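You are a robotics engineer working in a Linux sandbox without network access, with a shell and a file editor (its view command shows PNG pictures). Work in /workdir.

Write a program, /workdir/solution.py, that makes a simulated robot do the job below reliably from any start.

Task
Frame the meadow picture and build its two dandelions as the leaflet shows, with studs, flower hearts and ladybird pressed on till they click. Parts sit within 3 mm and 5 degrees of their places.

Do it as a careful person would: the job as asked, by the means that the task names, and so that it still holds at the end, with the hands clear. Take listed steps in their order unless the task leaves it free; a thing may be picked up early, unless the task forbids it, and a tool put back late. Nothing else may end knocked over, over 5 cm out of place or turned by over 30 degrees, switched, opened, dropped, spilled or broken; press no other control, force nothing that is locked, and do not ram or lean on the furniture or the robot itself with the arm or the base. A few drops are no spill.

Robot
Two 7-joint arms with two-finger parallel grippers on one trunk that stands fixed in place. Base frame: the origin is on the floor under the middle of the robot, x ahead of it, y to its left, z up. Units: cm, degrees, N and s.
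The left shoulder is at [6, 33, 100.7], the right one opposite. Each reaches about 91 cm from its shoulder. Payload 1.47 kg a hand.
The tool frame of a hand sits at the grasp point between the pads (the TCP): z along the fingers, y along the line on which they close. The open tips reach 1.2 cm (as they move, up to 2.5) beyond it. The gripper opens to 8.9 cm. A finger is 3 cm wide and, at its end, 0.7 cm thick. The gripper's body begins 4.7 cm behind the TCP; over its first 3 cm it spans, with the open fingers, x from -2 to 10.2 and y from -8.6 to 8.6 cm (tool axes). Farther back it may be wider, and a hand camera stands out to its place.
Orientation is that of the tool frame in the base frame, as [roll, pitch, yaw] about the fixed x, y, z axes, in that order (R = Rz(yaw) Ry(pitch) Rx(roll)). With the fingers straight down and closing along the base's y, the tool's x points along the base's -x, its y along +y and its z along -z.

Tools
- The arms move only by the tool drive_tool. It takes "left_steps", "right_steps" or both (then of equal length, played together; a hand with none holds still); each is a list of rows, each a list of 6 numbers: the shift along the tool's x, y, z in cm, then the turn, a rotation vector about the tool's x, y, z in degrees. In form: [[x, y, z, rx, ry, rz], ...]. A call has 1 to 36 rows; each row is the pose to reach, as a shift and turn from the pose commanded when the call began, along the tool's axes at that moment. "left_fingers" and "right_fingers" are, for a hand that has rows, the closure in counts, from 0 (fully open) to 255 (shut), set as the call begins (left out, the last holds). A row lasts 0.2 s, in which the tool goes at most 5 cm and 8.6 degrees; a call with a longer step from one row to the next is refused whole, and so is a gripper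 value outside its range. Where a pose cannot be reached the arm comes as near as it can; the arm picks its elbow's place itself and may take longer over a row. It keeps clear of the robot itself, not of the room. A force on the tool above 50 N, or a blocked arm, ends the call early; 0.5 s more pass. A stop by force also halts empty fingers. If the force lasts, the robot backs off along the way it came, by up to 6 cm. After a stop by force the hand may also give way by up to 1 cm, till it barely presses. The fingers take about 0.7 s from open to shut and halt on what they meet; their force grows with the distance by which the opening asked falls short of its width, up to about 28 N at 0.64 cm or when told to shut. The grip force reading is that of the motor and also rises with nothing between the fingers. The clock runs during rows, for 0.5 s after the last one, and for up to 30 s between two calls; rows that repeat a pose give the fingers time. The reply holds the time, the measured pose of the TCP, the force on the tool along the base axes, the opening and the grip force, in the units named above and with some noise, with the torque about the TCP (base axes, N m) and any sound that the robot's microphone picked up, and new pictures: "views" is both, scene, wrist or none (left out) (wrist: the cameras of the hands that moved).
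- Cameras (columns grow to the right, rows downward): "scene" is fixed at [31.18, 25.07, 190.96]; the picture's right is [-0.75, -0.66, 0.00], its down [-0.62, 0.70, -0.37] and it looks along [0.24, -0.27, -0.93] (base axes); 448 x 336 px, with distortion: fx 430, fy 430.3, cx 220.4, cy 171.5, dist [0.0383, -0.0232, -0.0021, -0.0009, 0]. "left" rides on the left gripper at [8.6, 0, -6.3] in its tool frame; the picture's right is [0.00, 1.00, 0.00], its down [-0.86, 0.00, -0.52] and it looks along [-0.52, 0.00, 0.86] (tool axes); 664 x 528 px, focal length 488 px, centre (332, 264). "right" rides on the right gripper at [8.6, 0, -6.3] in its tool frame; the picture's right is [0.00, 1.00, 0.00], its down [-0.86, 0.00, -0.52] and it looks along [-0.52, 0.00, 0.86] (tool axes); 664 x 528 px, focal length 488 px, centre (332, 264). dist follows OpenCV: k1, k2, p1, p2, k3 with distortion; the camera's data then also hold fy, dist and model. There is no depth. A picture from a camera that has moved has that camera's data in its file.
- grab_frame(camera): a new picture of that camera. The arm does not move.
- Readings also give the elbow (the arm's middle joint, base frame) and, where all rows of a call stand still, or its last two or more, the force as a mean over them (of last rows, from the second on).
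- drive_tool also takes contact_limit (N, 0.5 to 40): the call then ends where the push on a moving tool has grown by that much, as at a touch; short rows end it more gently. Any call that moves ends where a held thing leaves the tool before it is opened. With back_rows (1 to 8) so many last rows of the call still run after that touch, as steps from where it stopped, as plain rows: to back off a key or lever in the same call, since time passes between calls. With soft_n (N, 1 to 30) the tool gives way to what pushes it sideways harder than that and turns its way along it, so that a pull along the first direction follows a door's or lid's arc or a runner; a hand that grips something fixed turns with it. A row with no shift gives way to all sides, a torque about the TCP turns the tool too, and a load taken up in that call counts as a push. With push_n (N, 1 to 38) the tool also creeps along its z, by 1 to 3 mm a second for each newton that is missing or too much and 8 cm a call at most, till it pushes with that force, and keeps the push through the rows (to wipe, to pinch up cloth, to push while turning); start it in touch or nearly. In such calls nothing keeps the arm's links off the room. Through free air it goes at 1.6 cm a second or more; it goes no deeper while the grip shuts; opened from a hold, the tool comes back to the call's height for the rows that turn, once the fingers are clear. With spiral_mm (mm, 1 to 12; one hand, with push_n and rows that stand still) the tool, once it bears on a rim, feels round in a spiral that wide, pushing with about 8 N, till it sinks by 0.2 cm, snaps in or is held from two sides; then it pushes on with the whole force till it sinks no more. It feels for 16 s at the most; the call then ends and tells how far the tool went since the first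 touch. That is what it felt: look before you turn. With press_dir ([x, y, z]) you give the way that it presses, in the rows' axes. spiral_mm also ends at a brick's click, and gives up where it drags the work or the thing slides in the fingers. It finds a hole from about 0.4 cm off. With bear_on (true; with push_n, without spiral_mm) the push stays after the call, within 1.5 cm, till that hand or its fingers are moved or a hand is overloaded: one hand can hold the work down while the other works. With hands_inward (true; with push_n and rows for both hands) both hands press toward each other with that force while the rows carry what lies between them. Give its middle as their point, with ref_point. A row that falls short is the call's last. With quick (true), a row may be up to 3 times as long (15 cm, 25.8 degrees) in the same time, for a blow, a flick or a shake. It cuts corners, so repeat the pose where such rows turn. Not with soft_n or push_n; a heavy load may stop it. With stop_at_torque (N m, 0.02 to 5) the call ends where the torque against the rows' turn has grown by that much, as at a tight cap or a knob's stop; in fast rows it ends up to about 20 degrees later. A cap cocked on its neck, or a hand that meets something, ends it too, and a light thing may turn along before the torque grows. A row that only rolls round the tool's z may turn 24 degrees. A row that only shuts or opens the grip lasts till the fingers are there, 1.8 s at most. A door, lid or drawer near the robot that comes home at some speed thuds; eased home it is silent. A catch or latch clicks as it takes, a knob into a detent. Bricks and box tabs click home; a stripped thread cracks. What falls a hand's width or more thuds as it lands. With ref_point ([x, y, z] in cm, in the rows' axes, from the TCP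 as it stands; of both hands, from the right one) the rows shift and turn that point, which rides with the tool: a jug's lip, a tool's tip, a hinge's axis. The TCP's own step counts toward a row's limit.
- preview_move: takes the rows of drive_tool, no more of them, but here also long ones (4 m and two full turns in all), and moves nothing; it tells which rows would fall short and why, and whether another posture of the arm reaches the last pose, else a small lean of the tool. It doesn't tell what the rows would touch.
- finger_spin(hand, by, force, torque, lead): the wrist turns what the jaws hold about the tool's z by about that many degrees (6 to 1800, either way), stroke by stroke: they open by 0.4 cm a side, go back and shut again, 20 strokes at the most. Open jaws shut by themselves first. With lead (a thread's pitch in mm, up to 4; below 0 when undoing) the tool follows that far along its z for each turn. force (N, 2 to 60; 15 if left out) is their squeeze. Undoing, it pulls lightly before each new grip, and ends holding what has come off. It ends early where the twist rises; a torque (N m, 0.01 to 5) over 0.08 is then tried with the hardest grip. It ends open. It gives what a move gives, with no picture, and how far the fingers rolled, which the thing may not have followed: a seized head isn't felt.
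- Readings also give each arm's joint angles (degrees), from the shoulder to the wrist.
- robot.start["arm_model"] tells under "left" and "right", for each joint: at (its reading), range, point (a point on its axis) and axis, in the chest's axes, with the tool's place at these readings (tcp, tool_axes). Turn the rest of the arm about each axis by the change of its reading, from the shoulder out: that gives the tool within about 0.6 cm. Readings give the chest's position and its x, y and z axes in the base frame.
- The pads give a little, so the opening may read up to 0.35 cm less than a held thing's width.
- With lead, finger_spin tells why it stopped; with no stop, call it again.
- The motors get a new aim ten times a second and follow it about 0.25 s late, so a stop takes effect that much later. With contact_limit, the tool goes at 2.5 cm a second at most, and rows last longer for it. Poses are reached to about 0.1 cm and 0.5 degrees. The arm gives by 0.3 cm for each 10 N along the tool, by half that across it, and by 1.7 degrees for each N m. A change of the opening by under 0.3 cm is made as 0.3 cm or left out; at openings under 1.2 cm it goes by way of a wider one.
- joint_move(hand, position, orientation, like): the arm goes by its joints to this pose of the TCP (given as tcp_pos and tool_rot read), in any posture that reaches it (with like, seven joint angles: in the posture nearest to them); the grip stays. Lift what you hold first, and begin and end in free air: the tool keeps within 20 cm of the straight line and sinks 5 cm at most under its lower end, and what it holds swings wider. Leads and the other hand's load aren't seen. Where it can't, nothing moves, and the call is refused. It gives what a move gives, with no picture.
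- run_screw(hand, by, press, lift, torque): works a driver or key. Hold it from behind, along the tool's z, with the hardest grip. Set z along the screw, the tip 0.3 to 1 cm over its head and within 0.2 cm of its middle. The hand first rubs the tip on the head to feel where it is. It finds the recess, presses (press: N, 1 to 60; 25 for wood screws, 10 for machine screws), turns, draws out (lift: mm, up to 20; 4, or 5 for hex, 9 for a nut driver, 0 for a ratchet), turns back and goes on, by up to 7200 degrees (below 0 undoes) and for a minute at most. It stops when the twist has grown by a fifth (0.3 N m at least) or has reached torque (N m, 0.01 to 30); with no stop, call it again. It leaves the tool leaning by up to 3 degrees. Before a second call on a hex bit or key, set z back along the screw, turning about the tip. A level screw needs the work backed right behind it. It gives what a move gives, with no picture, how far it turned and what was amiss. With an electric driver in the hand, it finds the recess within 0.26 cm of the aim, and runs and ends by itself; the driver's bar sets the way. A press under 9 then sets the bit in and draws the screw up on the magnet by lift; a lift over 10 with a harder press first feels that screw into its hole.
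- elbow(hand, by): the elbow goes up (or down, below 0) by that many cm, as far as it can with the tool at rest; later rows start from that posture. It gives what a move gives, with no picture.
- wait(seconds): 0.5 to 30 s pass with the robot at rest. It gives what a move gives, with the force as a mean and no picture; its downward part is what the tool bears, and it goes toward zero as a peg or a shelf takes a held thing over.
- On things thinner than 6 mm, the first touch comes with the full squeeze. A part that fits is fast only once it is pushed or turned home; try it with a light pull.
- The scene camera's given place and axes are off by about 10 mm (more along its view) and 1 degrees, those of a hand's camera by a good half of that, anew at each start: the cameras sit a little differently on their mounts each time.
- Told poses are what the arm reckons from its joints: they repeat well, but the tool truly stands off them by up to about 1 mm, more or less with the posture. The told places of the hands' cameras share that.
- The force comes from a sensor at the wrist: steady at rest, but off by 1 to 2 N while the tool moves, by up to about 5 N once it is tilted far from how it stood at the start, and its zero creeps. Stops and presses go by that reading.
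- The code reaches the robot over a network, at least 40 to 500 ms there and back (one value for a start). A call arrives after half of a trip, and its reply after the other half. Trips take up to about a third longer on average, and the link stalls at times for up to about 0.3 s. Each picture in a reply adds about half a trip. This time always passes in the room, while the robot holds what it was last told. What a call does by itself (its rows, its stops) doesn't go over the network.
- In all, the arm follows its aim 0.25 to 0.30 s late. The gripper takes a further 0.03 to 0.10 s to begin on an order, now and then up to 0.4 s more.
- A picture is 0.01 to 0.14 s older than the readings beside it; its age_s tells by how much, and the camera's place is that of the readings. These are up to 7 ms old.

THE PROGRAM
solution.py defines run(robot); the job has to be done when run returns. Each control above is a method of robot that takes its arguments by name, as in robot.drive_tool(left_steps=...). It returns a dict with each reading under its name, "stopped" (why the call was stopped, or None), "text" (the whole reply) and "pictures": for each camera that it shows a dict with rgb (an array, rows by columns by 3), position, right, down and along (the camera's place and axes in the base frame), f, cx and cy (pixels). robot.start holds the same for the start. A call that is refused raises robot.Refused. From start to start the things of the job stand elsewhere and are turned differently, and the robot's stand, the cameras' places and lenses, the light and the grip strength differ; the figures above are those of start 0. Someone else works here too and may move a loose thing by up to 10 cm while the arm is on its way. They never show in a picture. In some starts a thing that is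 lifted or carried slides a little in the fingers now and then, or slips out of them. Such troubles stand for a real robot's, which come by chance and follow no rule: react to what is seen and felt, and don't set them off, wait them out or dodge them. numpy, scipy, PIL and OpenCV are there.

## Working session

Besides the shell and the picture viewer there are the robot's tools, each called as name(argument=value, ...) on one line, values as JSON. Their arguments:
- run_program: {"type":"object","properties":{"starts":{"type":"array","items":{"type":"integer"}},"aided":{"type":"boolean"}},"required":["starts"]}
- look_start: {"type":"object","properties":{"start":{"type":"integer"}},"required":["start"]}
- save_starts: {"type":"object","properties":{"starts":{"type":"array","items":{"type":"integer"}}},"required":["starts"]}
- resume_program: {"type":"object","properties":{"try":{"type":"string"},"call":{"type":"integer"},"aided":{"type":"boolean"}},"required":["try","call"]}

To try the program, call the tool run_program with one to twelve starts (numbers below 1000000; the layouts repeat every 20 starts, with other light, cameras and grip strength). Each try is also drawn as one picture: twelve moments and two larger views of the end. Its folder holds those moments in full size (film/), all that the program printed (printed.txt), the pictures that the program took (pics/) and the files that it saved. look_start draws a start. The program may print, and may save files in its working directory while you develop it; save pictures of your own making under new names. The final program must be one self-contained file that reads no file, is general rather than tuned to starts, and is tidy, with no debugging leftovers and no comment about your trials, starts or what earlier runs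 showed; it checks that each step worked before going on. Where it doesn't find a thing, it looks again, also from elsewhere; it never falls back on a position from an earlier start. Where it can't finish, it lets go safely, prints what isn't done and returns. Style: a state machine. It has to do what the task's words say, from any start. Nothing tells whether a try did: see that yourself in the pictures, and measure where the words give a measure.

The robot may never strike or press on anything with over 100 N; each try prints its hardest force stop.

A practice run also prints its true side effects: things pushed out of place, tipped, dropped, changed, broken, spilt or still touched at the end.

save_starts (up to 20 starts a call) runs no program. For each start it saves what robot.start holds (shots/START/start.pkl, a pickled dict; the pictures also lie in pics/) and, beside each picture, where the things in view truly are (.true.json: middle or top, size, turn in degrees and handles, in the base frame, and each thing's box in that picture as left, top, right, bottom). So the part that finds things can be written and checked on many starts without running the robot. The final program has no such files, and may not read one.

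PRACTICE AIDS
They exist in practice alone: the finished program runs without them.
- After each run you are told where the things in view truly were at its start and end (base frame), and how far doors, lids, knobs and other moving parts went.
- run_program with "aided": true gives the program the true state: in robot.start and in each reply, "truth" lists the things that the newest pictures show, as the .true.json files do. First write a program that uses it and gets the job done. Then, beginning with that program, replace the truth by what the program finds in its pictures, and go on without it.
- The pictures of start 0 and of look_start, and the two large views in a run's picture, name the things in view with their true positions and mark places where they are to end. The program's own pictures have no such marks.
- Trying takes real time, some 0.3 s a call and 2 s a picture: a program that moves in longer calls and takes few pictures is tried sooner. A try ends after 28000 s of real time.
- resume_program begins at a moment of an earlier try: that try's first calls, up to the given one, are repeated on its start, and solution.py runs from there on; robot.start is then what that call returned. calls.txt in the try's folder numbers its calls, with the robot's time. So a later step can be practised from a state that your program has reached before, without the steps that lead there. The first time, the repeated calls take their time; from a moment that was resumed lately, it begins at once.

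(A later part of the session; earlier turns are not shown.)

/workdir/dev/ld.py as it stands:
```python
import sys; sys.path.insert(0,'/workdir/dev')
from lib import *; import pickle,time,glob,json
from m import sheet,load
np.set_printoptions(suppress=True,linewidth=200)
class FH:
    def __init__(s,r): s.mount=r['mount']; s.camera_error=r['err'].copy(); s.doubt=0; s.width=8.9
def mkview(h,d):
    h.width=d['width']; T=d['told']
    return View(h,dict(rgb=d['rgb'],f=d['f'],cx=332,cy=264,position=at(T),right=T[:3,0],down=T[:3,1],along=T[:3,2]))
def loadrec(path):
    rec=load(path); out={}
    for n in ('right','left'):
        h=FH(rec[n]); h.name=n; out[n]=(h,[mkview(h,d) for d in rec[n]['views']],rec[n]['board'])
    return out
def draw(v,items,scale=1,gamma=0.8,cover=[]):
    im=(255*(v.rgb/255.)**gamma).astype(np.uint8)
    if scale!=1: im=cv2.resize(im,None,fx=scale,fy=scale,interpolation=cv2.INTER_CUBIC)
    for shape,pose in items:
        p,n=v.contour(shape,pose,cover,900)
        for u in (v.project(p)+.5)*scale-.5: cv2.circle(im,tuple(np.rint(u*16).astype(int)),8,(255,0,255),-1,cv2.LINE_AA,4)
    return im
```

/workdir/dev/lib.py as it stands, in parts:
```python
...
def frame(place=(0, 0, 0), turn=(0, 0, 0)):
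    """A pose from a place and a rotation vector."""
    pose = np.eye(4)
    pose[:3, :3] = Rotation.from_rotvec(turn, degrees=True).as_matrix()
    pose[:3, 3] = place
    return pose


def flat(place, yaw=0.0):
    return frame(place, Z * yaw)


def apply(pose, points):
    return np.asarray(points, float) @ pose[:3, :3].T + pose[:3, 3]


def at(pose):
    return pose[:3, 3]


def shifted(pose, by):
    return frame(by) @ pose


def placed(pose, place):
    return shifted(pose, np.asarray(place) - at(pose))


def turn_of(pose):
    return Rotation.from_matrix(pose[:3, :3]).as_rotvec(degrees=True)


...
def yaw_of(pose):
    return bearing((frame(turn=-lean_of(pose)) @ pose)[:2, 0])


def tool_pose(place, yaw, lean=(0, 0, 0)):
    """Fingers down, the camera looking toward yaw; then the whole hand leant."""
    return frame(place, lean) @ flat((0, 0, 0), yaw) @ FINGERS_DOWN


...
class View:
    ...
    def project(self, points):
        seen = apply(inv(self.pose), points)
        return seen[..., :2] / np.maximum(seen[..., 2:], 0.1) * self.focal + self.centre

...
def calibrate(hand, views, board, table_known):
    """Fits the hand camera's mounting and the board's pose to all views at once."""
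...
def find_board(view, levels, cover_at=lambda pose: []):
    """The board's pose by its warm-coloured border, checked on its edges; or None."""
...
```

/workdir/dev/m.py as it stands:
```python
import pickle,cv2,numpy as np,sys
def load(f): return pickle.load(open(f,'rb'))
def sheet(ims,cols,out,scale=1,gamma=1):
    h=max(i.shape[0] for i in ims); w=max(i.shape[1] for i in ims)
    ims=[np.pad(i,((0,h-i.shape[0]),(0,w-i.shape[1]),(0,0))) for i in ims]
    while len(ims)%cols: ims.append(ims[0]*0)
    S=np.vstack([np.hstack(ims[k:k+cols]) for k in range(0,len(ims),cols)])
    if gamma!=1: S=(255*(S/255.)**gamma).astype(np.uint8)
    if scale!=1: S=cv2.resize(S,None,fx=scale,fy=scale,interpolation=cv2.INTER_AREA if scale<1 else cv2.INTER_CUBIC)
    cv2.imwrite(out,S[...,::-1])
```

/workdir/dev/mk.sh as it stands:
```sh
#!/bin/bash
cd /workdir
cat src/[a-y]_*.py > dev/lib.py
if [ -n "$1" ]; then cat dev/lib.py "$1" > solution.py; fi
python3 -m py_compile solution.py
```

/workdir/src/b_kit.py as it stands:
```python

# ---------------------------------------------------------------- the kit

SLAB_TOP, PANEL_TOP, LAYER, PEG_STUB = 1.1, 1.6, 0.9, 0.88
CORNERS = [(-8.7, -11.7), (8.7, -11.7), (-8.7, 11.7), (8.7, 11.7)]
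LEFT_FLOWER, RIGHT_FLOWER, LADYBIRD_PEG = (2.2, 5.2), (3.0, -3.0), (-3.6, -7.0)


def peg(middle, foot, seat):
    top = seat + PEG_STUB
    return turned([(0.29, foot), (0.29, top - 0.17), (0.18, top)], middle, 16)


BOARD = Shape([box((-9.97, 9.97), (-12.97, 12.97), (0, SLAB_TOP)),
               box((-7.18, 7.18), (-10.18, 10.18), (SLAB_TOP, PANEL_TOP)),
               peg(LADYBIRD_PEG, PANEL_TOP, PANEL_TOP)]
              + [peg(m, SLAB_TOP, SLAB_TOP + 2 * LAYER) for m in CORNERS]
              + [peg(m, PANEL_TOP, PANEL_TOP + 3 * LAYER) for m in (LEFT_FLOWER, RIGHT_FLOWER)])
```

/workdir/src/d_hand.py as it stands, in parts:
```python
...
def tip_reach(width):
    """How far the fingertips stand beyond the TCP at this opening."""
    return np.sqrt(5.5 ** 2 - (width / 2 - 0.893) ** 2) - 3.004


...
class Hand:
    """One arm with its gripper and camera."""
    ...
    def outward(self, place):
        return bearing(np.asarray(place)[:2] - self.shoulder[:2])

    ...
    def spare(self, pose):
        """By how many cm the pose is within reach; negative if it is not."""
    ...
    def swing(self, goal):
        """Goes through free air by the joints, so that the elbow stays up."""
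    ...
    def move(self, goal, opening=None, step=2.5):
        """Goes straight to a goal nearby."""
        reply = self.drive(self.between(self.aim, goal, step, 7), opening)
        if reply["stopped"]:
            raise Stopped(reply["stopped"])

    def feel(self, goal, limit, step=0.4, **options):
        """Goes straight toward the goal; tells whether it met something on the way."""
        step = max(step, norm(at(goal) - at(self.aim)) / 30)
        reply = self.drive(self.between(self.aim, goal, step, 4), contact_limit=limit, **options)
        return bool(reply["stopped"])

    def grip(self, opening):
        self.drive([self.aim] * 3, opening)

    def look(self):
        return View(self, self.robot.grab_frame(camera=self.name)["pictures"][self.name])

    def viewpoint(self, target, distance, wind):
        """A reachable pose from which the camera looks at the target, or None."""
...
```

View /workdir/v/s1.png

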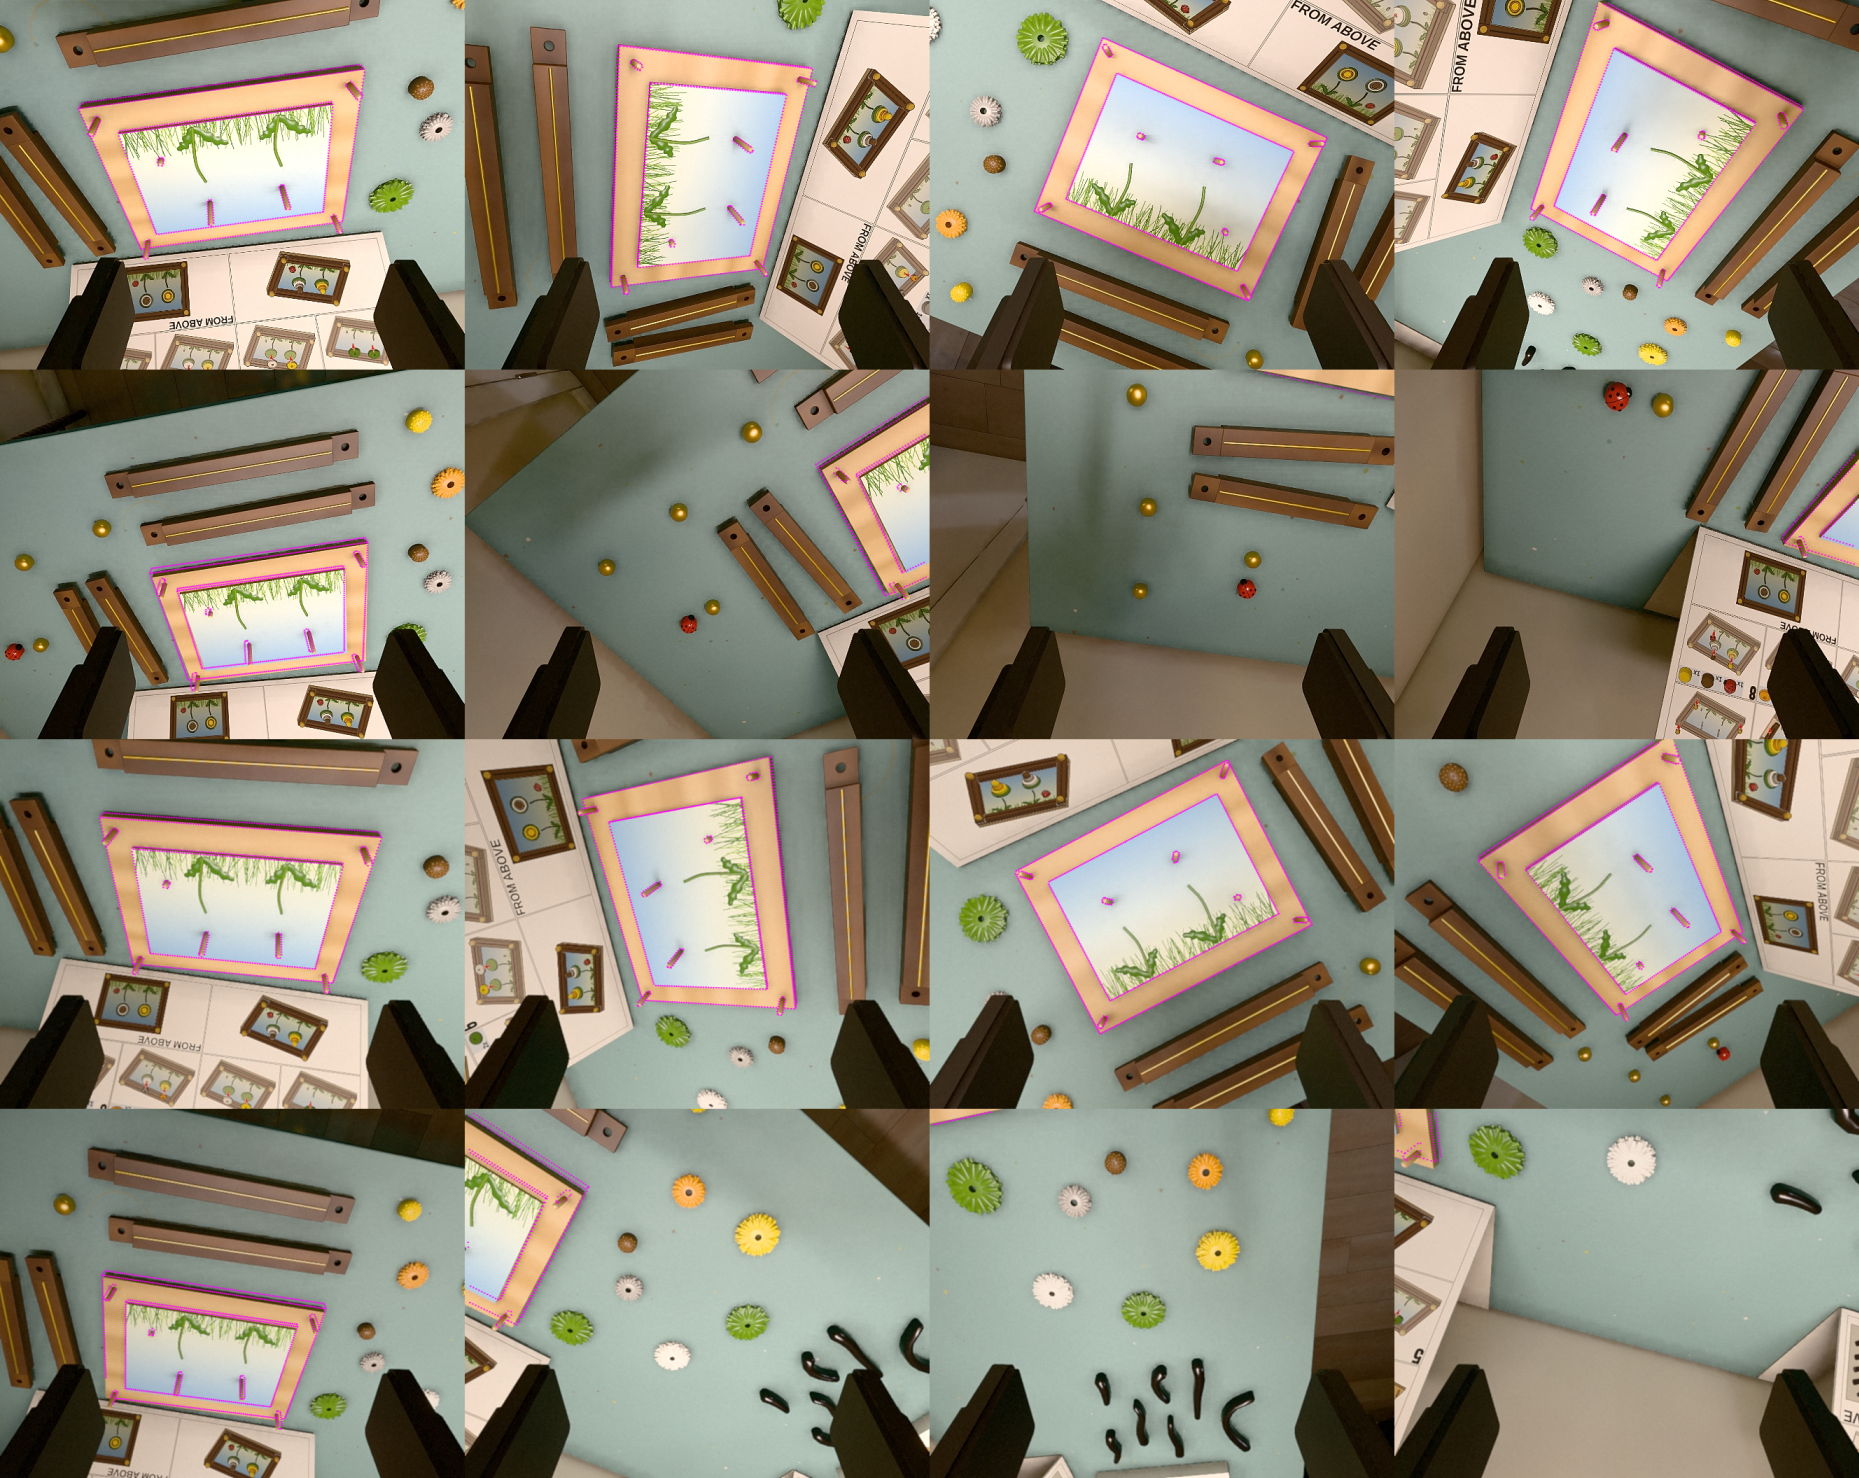

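```bash
cd /workdir; cat dev/geo.py | head -60; cat > dev/touch.py <<'E'

import pickle,time
def run(robot):
    H=[Hand(robot,'right'),Hand(robot,'left')]
    def park(h):
        wind=np.clip(h.wind(h.aim),20,340)
        p=np.array([32,h.side*33,104.]); h.swing(tool_pose(p,h.outward(p)+wind))
    park(H[1]); h=H[0]
    b=flat((61.7,-13.45,74))
    h.grip(0)
    for name,xy,z in (('table',(-13,-17),0),('slab',(-8.7,-5),1.2),('panel',(0,-7),1.6),('panel',(3,1),1.6),('cpeg',(-8.7,-11.7),3.8),('rflower',(3,-3),5.2),('lflower',(2.2,5.2),5.2),('lady',(-3.6,-7),2.5),('leaf',(-5,-3.8),1.8),('stem',(-2.5,-3.5),1.8),('rail',(-14.7,-2),1.8),('table',(-13,-17),0)):
        spot=apply(b,np.r_[xy,z])
        T=tool_pose(spot+Z*(tip_reach(0)+0.8),0 if name!='lady' else 90)
        h.swing(placed(T,np.r_[spot[:2],84])); h.move(T)
        m=h.feel(shifted(T,-Z*1.6),2,0.1); z1=at(h.pose)[2]-tip_reach(0)-74
        print(name,m,round(z1,3),h.force)
        h.move(placed(T,np.r_[spot[:2],84]))
E
dev/mk.sh dev/touch.py
```

```text
import sys; sys.path.insert(0,'dev')
from m import *
from core0 import *
from scipy.optimize import least_squares
def tip(w): return 1.2+np.sqrt(5.5**2-(w/2-.893)**2)-4.204
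def fingers(p):
    T=np.eye(4); T[:3,:3]=p['R']; T[:3,3]=p['p']; w=p['w']; t=tip(w)
    return [(box((-1.5,1.5),(s*w/2,s*(w/2+1.5)),(t-8,t)),T,.5) for s in (1,-1)]
G0=dict(bx=10,by=13,h1=1.2,px=7.3,py=10.3,h2=1.6,cx=8.7,cy=11.7,hc=3.9,r=.3,rt=.2,ch=.15,ax=2.2,ay=5.2,ha=5.2,ex=3,ey=-3,he=5.2,lx=-3.6,ly=-7,hl=2.6)
def board(g):
    S=[box((-g['bx'],g['bx']),(-g['by'],g['by']),(0,g['h1'])),box((-g['px'],g['px']),(-g['py'],g['py']),(g['h1'],g['h2']))]
    pegs=[((a*g['cx'],b*g['cy']),g['h1'],g['hc']) for a in(1,-1) for b in (1,-1)]+[((g['ax'],g['ay']),g['h2'],g['ha']),((g['ex'],g['ey']),g['h2'],g['he']),((g['lx'],g['ly']),g['h2'],g['hl'])]
    S+=[turned([(g['r'],z0),(g['r'],z1-g['ch']),(g['rt'],z1)],at,24) for at,z0,z1 in pegs]
    return S
def verts(g):
    V=[np.array([(a,b,c) for a in (-g['bx'],g['bx']) for b in (-g['by'],g['by']) for c in (0,g['h1'])]),np.array([(a,b,c) for a in (-g['px'],g['px']) for b in (-g['py'],g['py']) for c in (g['h1'],g['h2'])])]
    pegs=[((a*g['cx'],b*g['cy']),g['h1'],g['hc']) for a in(1,-1) for b in (1,-1)]+[((g['ax'],g['ay']),g['h2'],g['ha']),((g['ex'],g['ey']),g['h2'],g['he']),((g['lx'],g['ly']),g['h2'],g['hl'])]
    V+=[np.vstack([circle(r,z,at,24)[:-1] for r,z in [(g['r'],z0),(g['r'],z1-g['ch']),(g['rt'],z1)]]) for at,z0,z1 in pegs]
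    return np.vstack(V)
if __name__=='__main__':
    pics=[load(f'runs/003_start0/c{k}.pkl') for k in range(15)]
    V=[View(p) for p in pics]; keys=list(G0); N=len(V)
    x=np.r_[[G0[k] for k in keys],np.zeros(6),66.7,1.5,0,np.zeros(6*N)]; x[len(keys)+2]=.8; K=len(keys)
    x0=x.copy(); sig=np.r_[[1]*K,[1]*6,[1]*3,[.03,.03,.03,.05,.05,.05]*N]
    def unpack(x):
        g=dict(zip(keys,x)); return g,frame(x[K:K+3],x[K+3:K+6]),frame((x[K+6],x[K+7],74),(0,0,x[K+8])),[frame(x[K+9+6*i:K+12+6*i],x[K+12+6*i:K+15+6*i]) for i in range(N)]
    for it,reach in enumerate([22,16,12,8,5,4,3,2,2]):
        g,fix,B,D=unpack(x); S=board(g); vs=verts(g); obs=[]
        for v,p,Dv in zip(V,pics,D):
            v.pose=v.told@fix@Dv; eye=apply(inv(B),v.pose[:3,3])
            ends=np.vstack([s.edges(eye) for s in (S if it>1 else S[:2])])
            P,n,i=v.contour(ends,B,[(s,B,-.01) for s in S]+fingers(p),4)
            idx=np.linalg.norm(ends[i][:,:,None]-vs,axis=3).argmin(2); t=np.linalg.norm(P-ends[i,0],axis=1)/np.linalg.norm(ends[i,1]-ends[i,0],axis=1)
            uv=v.project(apply(B,P)); d,Sp=v.profiles(uv,n,reach); off,st=peaks(d,Sp,np.zeros(len(P)),reach/1.5); ok=st>0
            obs.append((idx[ok],t[ok,None],n[ok],np.sum(uv*n,1)[ok]+off[ok]))
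        def res(x):
            g,fix,B,D=unpack(x); vs=verts(g); out=[]
            for v,Dv,(idx,t,n,c) in zip(V,D,obs):
                P=vs[idx[:,0]]*(1-t)+vs[idx[:,1]]*t; r=np.sum(v.project(apply(B,P),v.told@fix@Dv)*n,1)-c
                sc=reach/4; out.append(np.sign(r)*np.sqrt(np.log1p((r/sc)**2)))
            return np.concatenate(out+[(x-x0)/sig*(3 if it>1 else 30*(sig<1)+30*(np.arange(len(x))<K)+3)])
        x=least_squares(res,x,max_nfev=12).x
        print(it,{k:round(float(v),3) for k,v in zip(keys,x)},x[K:K+9].round(3))
    print(x[K+9:].reshape(-1,6).round(3))
    g,fix,B,D=unpack(x); S=board(g); ims=[]
    for v,p,Dv in zip(V,pics,D):
        v.pose=v.told@fix@Dv; eye=apply(inv(B),v.pose[:3,3]); P,n,i=v.contour(np.vstack([s.edges(eye) for s in S]),B,[(s,B,-.01) for s in S]+fingers(p),4)
        im=cv2.resize(p['rgb'],None,fx=2,fy=2,interpolation=cv2.INTER_CUBIC)
        for u in v.project(apply(B,P)): cv2.circle(im,tuple(((u+.5)*2-.5).round().astype(int)),1,(255,0,255),-1)
        ims.append(im)
    sheet([ims[9],ims[11],ims[13],ims[14]],2,'v/a.png',.75)
    pickle.dump((g,fix,B,D),open('dev/geo.pkl','wb'))
```

run_program(starts=[12], aided=true)

```text
start 12: the program ran to its end; ended at 99 s after 51 calls; force stops 0; side effects: none; picture: runs/012_start12/film.png
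truly, at the start (base frame, cm): long frame rail middle [41.5, -12.1, 74.9], turned -85.0 degrees; short frame rail middle [60.7, -32.2, 74.9], turned 11.0 degrees; long frame rail middle [47.0, -14.4, 74.9], turned -90.0 degrees; short frame rail middle [68.4, -43.6, 74.9], turned 173.0 degrees; calyx middle [51.4, 13.8, 74.4], turned 174.0 degrees; wide petal ring middle [71.6, 14.5, 74.4], turned -130.0 degrees; small petal ring middle [45.2, 23.9, 74.4], turned -132.0 degrees; calyx middle [61.2, 11.6, 74.4], turned -63.0 degrees; wide petal ring middle [65.5, 24.6, 74.4], turned -110.0 degrees; small petal ring middle [47.8, 4.1, 74.4], turned 81.0 degrees; corner stud middle [48.4, -49.1, 74.7], turned 39.0 degrees; corner stud middle [52.5, -39.2, 74.7], turned -132.0 degrees; corner stud middle [37.2, -36.8, 74.7], turned -84.0 degrees; corner stud middle [47.2, -53.5, 74.7], turned -129.0 degrees; flower heart middle [84.1, 11.4, 74.7], turned -133.0 degrees; flower heart middle [35.8, -5.4, 74.7], turned 141.0 degrees
truly, at the end (base frame, cm): long frame rail middle [41.5, -12.1, 74.9], turned -85.0 degrees; short frame rail middle [60.7, -32.2, 74.9], turned 11.0 degrees; long frame rail middle [47.0, -14.4, 74.9], turned -90.0 degrees; short frame rail middle [68.4, -43.6, 74.9], turned 173.0 degrees; calyx middle [51.4, 13.8, 74.4], turned 174.0 degrees; wide petal ring middle [71.6, 14.5, 74.4], turned -130.0 degrees; small petal ring middle [45.2, 23.9, 74.4], turned -132.0 degrees; calyx middle [61.2, 11.6, 74.4], turned -63.0 degrees; wide petal ring middle [65.5, 24.6, 74.4], turned -110.0 degrees; small petal ring middle [47.8, 4.1, 74.4], turned 81.0 degrees; corner stud middle [48.4, -49.1, 74.7], turned 39.0 degrees; corner stud middle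 [52.5, -39.2, 74.7], turned -132.0 degrees; corner stud middle [37.2, -36.8, 74.7], turned -84.0 degrees; corner stud middle [47.2, -53.5, 74.7], turned -129.0 degrees; flower heart middle [84.1, 11.4, 74.7], turned -133.0 degrees; flower heart middle [35.8, -5.4, 74.7], turned 141.0 degrees
table True 0.007 [0.  0.2 0.4]
slab True 1.727 [0.  0.1 0.3]
panel True 1.737 [0.  0.3 0. ]
panel True 1.707 [-0.1  0.   0.2]
cpeg True 3.867 [-0.1  0.1  0.2]
rflower True 5.317 [-0.2  0.2  0.6]
lflower True 5.327 [-0.3  0.   0.6]
lady True 2.557 [-0.1  0.3  0.4]
leaf True 1.707 [0.  0.4 0.5]
stem True 1.737 [-0.1  0.3  0.4]
rail True 1.817 [0.  0.2 0.4]
table True 0.037 [0.1 0.3 0.5]
```

```bash
cd /workdir; python3 - <<'E'
import sys; sys.path.insert(0,'dev')
from m import *
ims=[]
for n in ('stud','calyx','white','orange','brown'):
    for k in ('above','shut','held'):
        ims.append(load(f'runs/008_start0/{n}_{k}.pkl')['rgb'])
sheet(ims,5,'v/s1.png',0.6,0.7)
ims=[load(f'runs/002_start0/{c}.pkl')['rgb'] for c in 'abcdefghijkl']
sheet(ims,4,'v/s2.png',0.72,0.7)
E
```

```text
(no output)
```

View /workdir/v/s1.png

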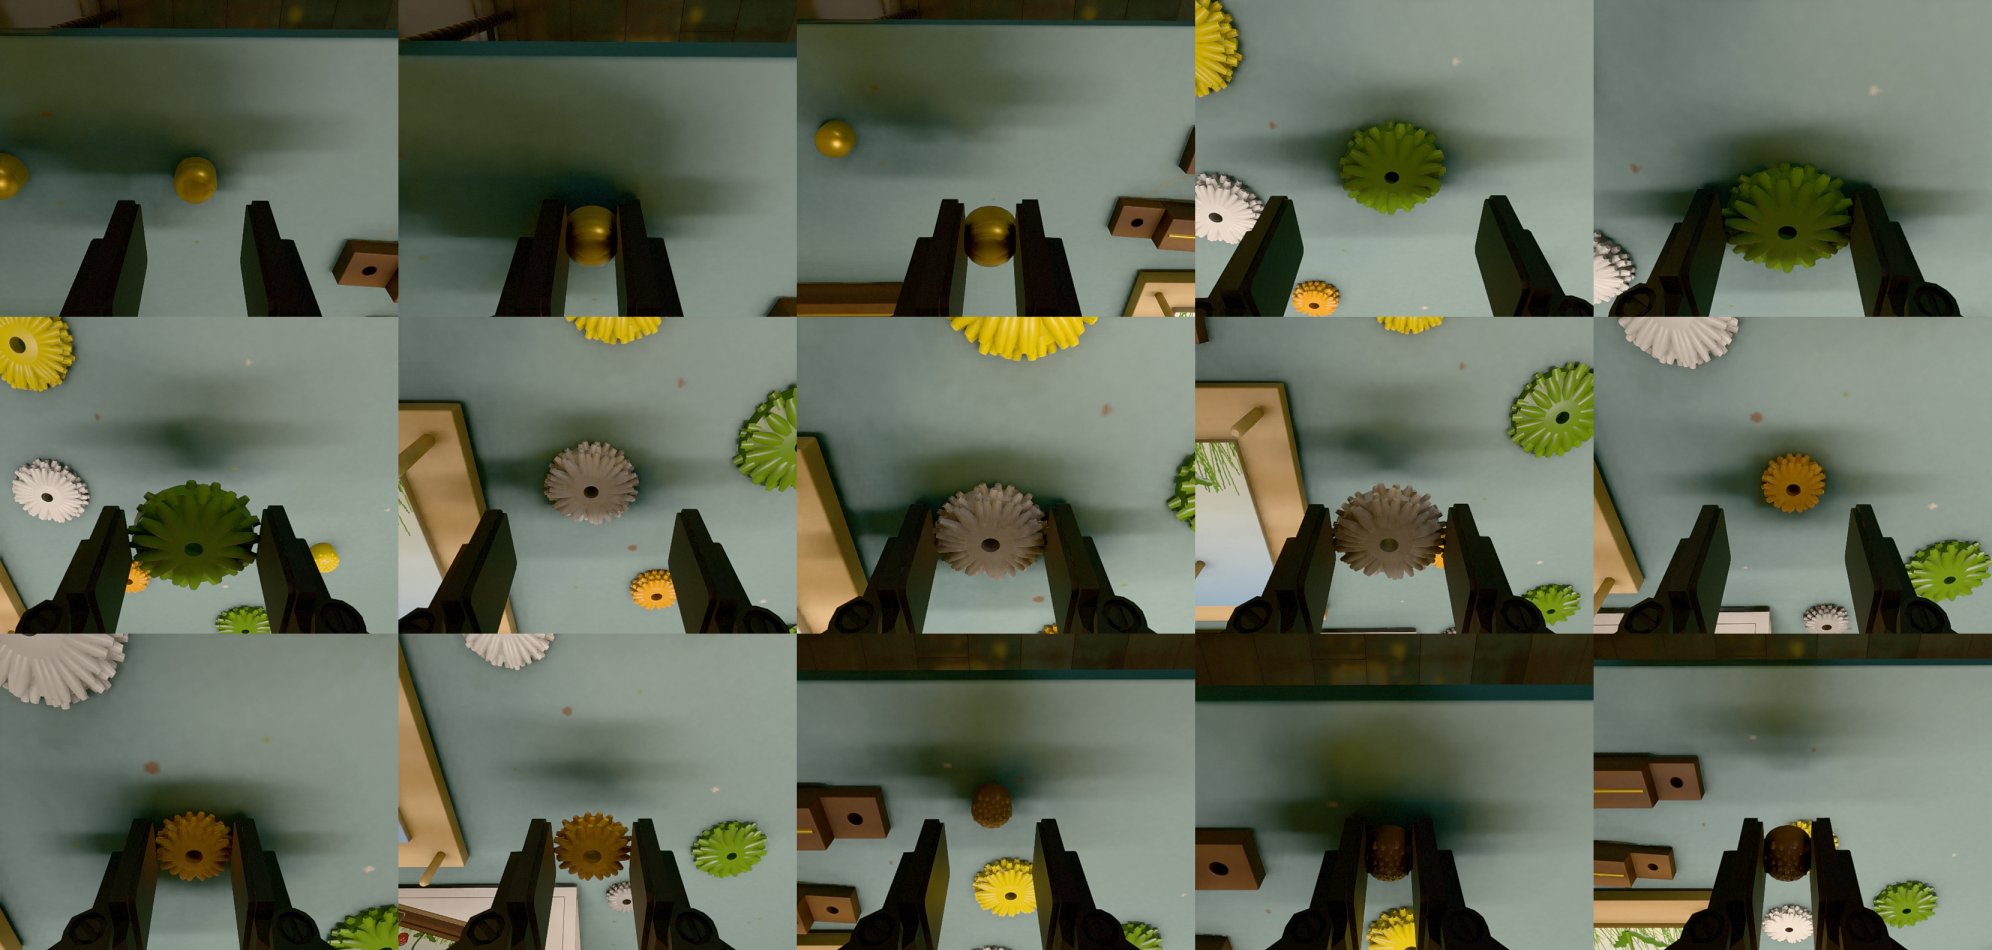

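View /workdir/v/s2.png

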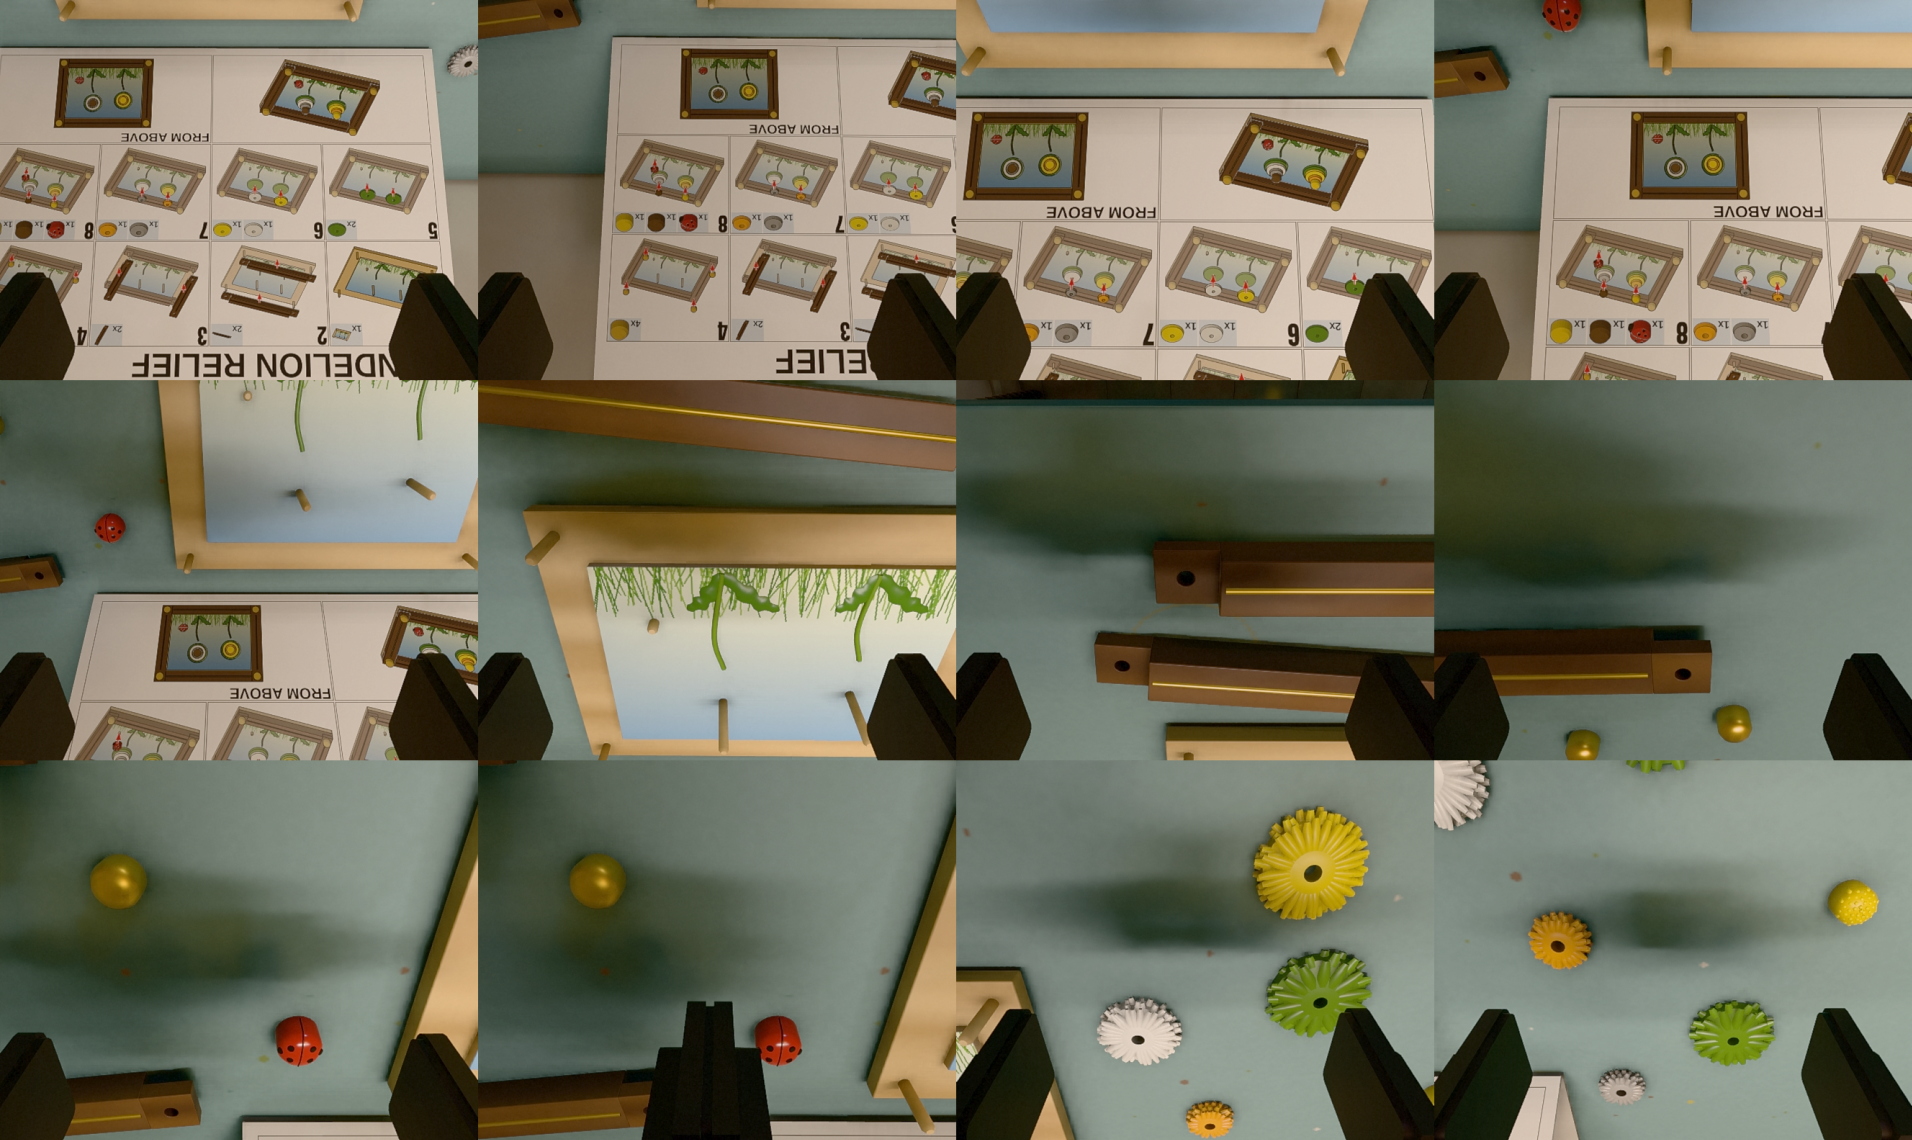

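```bash
cd /workdir; sed -i 's/^SLAB_TOP, PANEL_TOP, LAYER, PEG_STUB = .*/SLAB_TOP, PANEL_TOP, LAYER, PEG_STUB = 1.2, 1.7, 0.9, 0.87/' src/b_kit.py
cat > dev/model_run.py <<'E'

import pickle,time
def run(robot):
    H=[Hand(robot,'right'),Hand(robot,'left')]
    truth={}
    def park(h):
        wind=np.clip(h.wind(h.aim),20,340)
        p=np.array([32,h.side*33,104.]); h.swing(tool_pose(p,h.outward(p)+wind))
    def dump(v): return dict(rgb=v.rgb,told=v.told,width=v.width,f=v.focal)
    rec={}
    park(H[1]); h=H[0]
    h.swing(h.viewpoint(np.r_[62,-5,76.],50,330)); board=find_board(h.look(),np.arange(64,85,2.5))
    parts={'right':[('long',(41.5,-12.1-9)),('short',(60.7-7,-32.2-1.4)),('stud',(52.5,-39.2)),('lady',(46,-34.3))],
           'left':[('calyx',(51.4,13.8)),('wide',(65.5,24.6)),('small',(45.2,23.9)),('grey',(47.8,4.1)),('heart',(35.8,-5.4))]}
    for h in H:
        views=[]
        winds=[330,255,180,90] if h.side<0 else [30,105,180,270]
        for w,d,dist in zip(winds,((0,0),(-7,0),(-3,-7*h.side),(0,7*h.side)),(40,36,42,34)):
            T=h.viewpoint(at(board)+np.r_[d,0],dist,w)
            h.swing(T); views.append(h.look())
        b,miss=calibrate(h,views,board,False); print('cal',at(b).round(2),round(yaw_of(b),2),np.round(miss,2),at(h.camera_error).round(2),turn_of(h.camera_error).round(2))
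        spot=apply(b,[-3,1,PANEL_TOP])
        T=tool_pose(spot+Z*(tip_reach(0)+1.8),h.outward(spot)+winds[-1])
        h.swing(shifted(T,Z*6)); h.move(T,opening=0); m=h.feel(shifted(T,-Z*3.6),2,0.15); z=at(h.pose)[2]-tip_reach(0); print('touch',m,z,h.force,h.spare(T))
        h.table=z-PANEL_TOP
        h.move(shifted(T,Z*8)); h.grip(8.9)
        dz=h.table-at(b)[2]
        h.camera_error=inv(views[0].told)@shifted(views[0].pose,Z*dz)
        b,miss=calibrate(h,views,placed(b,np.r_[at(b)[:2],h.table]),True); print('cal',at(b).round(2),round(yaw_of(b),2),np.round(miss,2),at(h.camera_error).round(2),turn_of(h.camera_error).round(2))
        h.doubt=0; board=b; close={}
        for name,xy in parts[h.name]:
            close[name]=[]
            for w,ahead,up in zip(winds if len(close)%2 else winds[::-1],(0,6,0,6),(6,8,6,12)):
                p=np.r_[xy,74+2.4+up]; T=tool_pose(p,h.outward(p)+w); T=T@frame((-ahead,0,0))
                if h.spare(T)<0: continue
                h.swing(T); close[name].append(dump(h.look()))
        park(h)
        rec[h.name]=dict(err=h.camera_error,mount=h.mount,table=h.table,board=b,views=[dump(v) for v in views],close=close)
    pickle.dump(rec,open('rec.pkl','wb'))
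E
dev/mk.sh dev/model_run.py
```

```text
(no output)
```

run_program(starts=[12], aided=true)

```text
start 12: the program ran to its end; ended at 179 s after 118 calls; force stops 0; side effects: none; picture: runs/013_start12/film.png
truly, at the start (base frame, cm): long frame rail middle [41.5, -12.1, 74.9], turned -85.0 degrees; short frame rail middle [60.7, -32.2, 74.9], turned 11.0 degrees; long frame rail middle [47.0, -14.4, 74.9], turned -90.0 degrees; short frame rail middle [68.4, -43.6, 74.9], turned 173.0 degrees; calyx middle [51.4, 13.8, 74.4], turned 174.0 degrees; wide petal ring middle [71.6, 14.5, 74.4], turned -130.0 degrees; small petal ring middle [45.2, 23.9, 74.4], turned -132.0 degrees; calyx middle [61.2, 11.6, 74.4], turned -63.0 degrees; wide petal ring middle [65.5, 24.6, 74.4], turned -110.0 degrees; small petal ring middle [47.8, 4.1, 74.4], turned 81.0 degrees; corner stud middle [48.4, -49.1, 74.7], turned 39.0 degrees; corner stud middle [52.5, -39.2, 74.7], turned -132.0 degrees; corner stud middle [37.2, -36.8, 74.7], turned -84.0 degrees; corner stud middle [47.2, -53.5, 74.7], turned -129.0 degrees; flower heart middle [84.1, 11.4, 74.7], turned -133.0 degrees; flower heart middle [35.8, -5.4, 74.7], turned 141.0 degrees
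truly, at the end (base frame, cm): long frame rail middle [41.5, -12.1, 74.9], turned -85.0 degrees; short frame rail middle [60.7, -32.2, 74.9], turned 11.0 degrees; long frame rail middle [47.0, -14.4, 74.9], turned -90.0 degrees; short frame rail middle [68.4, -43.6, 74.9], turned 173.0 degrees; calyx middle [51.4, 13.8, 74.4], turned 174.0 degrees; wide petal ring middle [71.6, 14.5, 74.4], turned -130.0 degrees; small petal ring middle [45.2, 23.9, 74.4], turned -132.0 degrees; calyx middle [61.2, 11.6, 74.4], turned -63.0 degrees; wide petal ring middle [65.5, 24.6, 74.4], turned -110.0 degrees; small petal ring middle [47.8, 4.1, 74.4], turned 81.0 degrees; corner stud middle [48.4, -49.1, 74.7], turned 39.0 degrees; corner stud middle [52.5, -39.2, 74.7], turned -132.0 degrees; corner stud middle [37.2, -36.8, 74.7], turned -84.0 degrees; corner stud middle [47.2, -53.5, 74.7], turned -129.0 degrees; flower heart middle [84.1, 11.4, 74.7], turned -133.0 degrees; flower heart middle [35.8, -5.4, 74.7], turned 141.0 degrees
find_board 0.55 [ 61.5 -14.   74. ] [ 61.06 -13.75  74.84] 0.1 1.0
cal [ 61.73 -13.45  73.78] 0.06 [0.18 0.22 0.17 0.2 ] [ 0.17 -0.25  1.2 ] [-0.24  0.27  0.07]
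touch True 75.73697954674942 [-0.1  0.   0.3] 13.271105026521617
cal [ 61.72 -13.44  74.04] 0.18 [0.19 0.26 0.19 0.18] [ 0.14 -0.07  0.98] [-0.17  0.31 -0.04]
cal [ 61.66 -13.39  73.84] 0.12 [0.17 0.13 0.14 0.15] [-0.12  0.01  0.52] [-0.12 -0.12 -0.63]
touch True 75.72697954674943 [-0.3  0.1  0.4] 0.3594043276505232
cal [ 61.64 -13.38  74.03] -0.01 [0.17 0.16 0.21 0.19] [-0.12  0.15  0.35] [-0.04 -0.12 -0.5 ]
```

```bash
cd /workdir; cat > dev/t5.py <<'E'
from ld import *
rec=load('runs/013_start12/rec.pkl')
pos={'long':(41.5,-21.1),'short':(53.7,-33.6),'stud':(52.5,-39.2),'lady':(46,-34.3),'calyx':(51.4,13.8),'wide':(65.5,24.6),'small':(45.2,23.9),'grey':(47.8,4.1),'heart':(35.8,-5.4)}
ims=[]
for n in rec:
    h=FH(rec[n])
    for k,L in rec[n]['close'].items():
        for d in (L+L)[:4]:
            v=mkview(h,d); u=v.project(np.r_[pos[k],74.6]); s=488/norm(at(v.pose)-np.r_[pos[k],74.6])*({'long':5,'short':4,'calyx':3.2,'wide':2.8,'small':2.1,'grey':2.1}.get(k,1.6))
            M=np.array([[150/s,0,150-u[0]*150/s],[0,150/s,150-u[1]*150/s]])
            ims.append(cv2.warpAffine(v.rgb,M,(300,300),flags=cv2.INTER_CUBIC))
sheet(ims,6,'v/s1.png',1,0.6)
E
python3 dev/t5.py
```

```text
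(no output)
```

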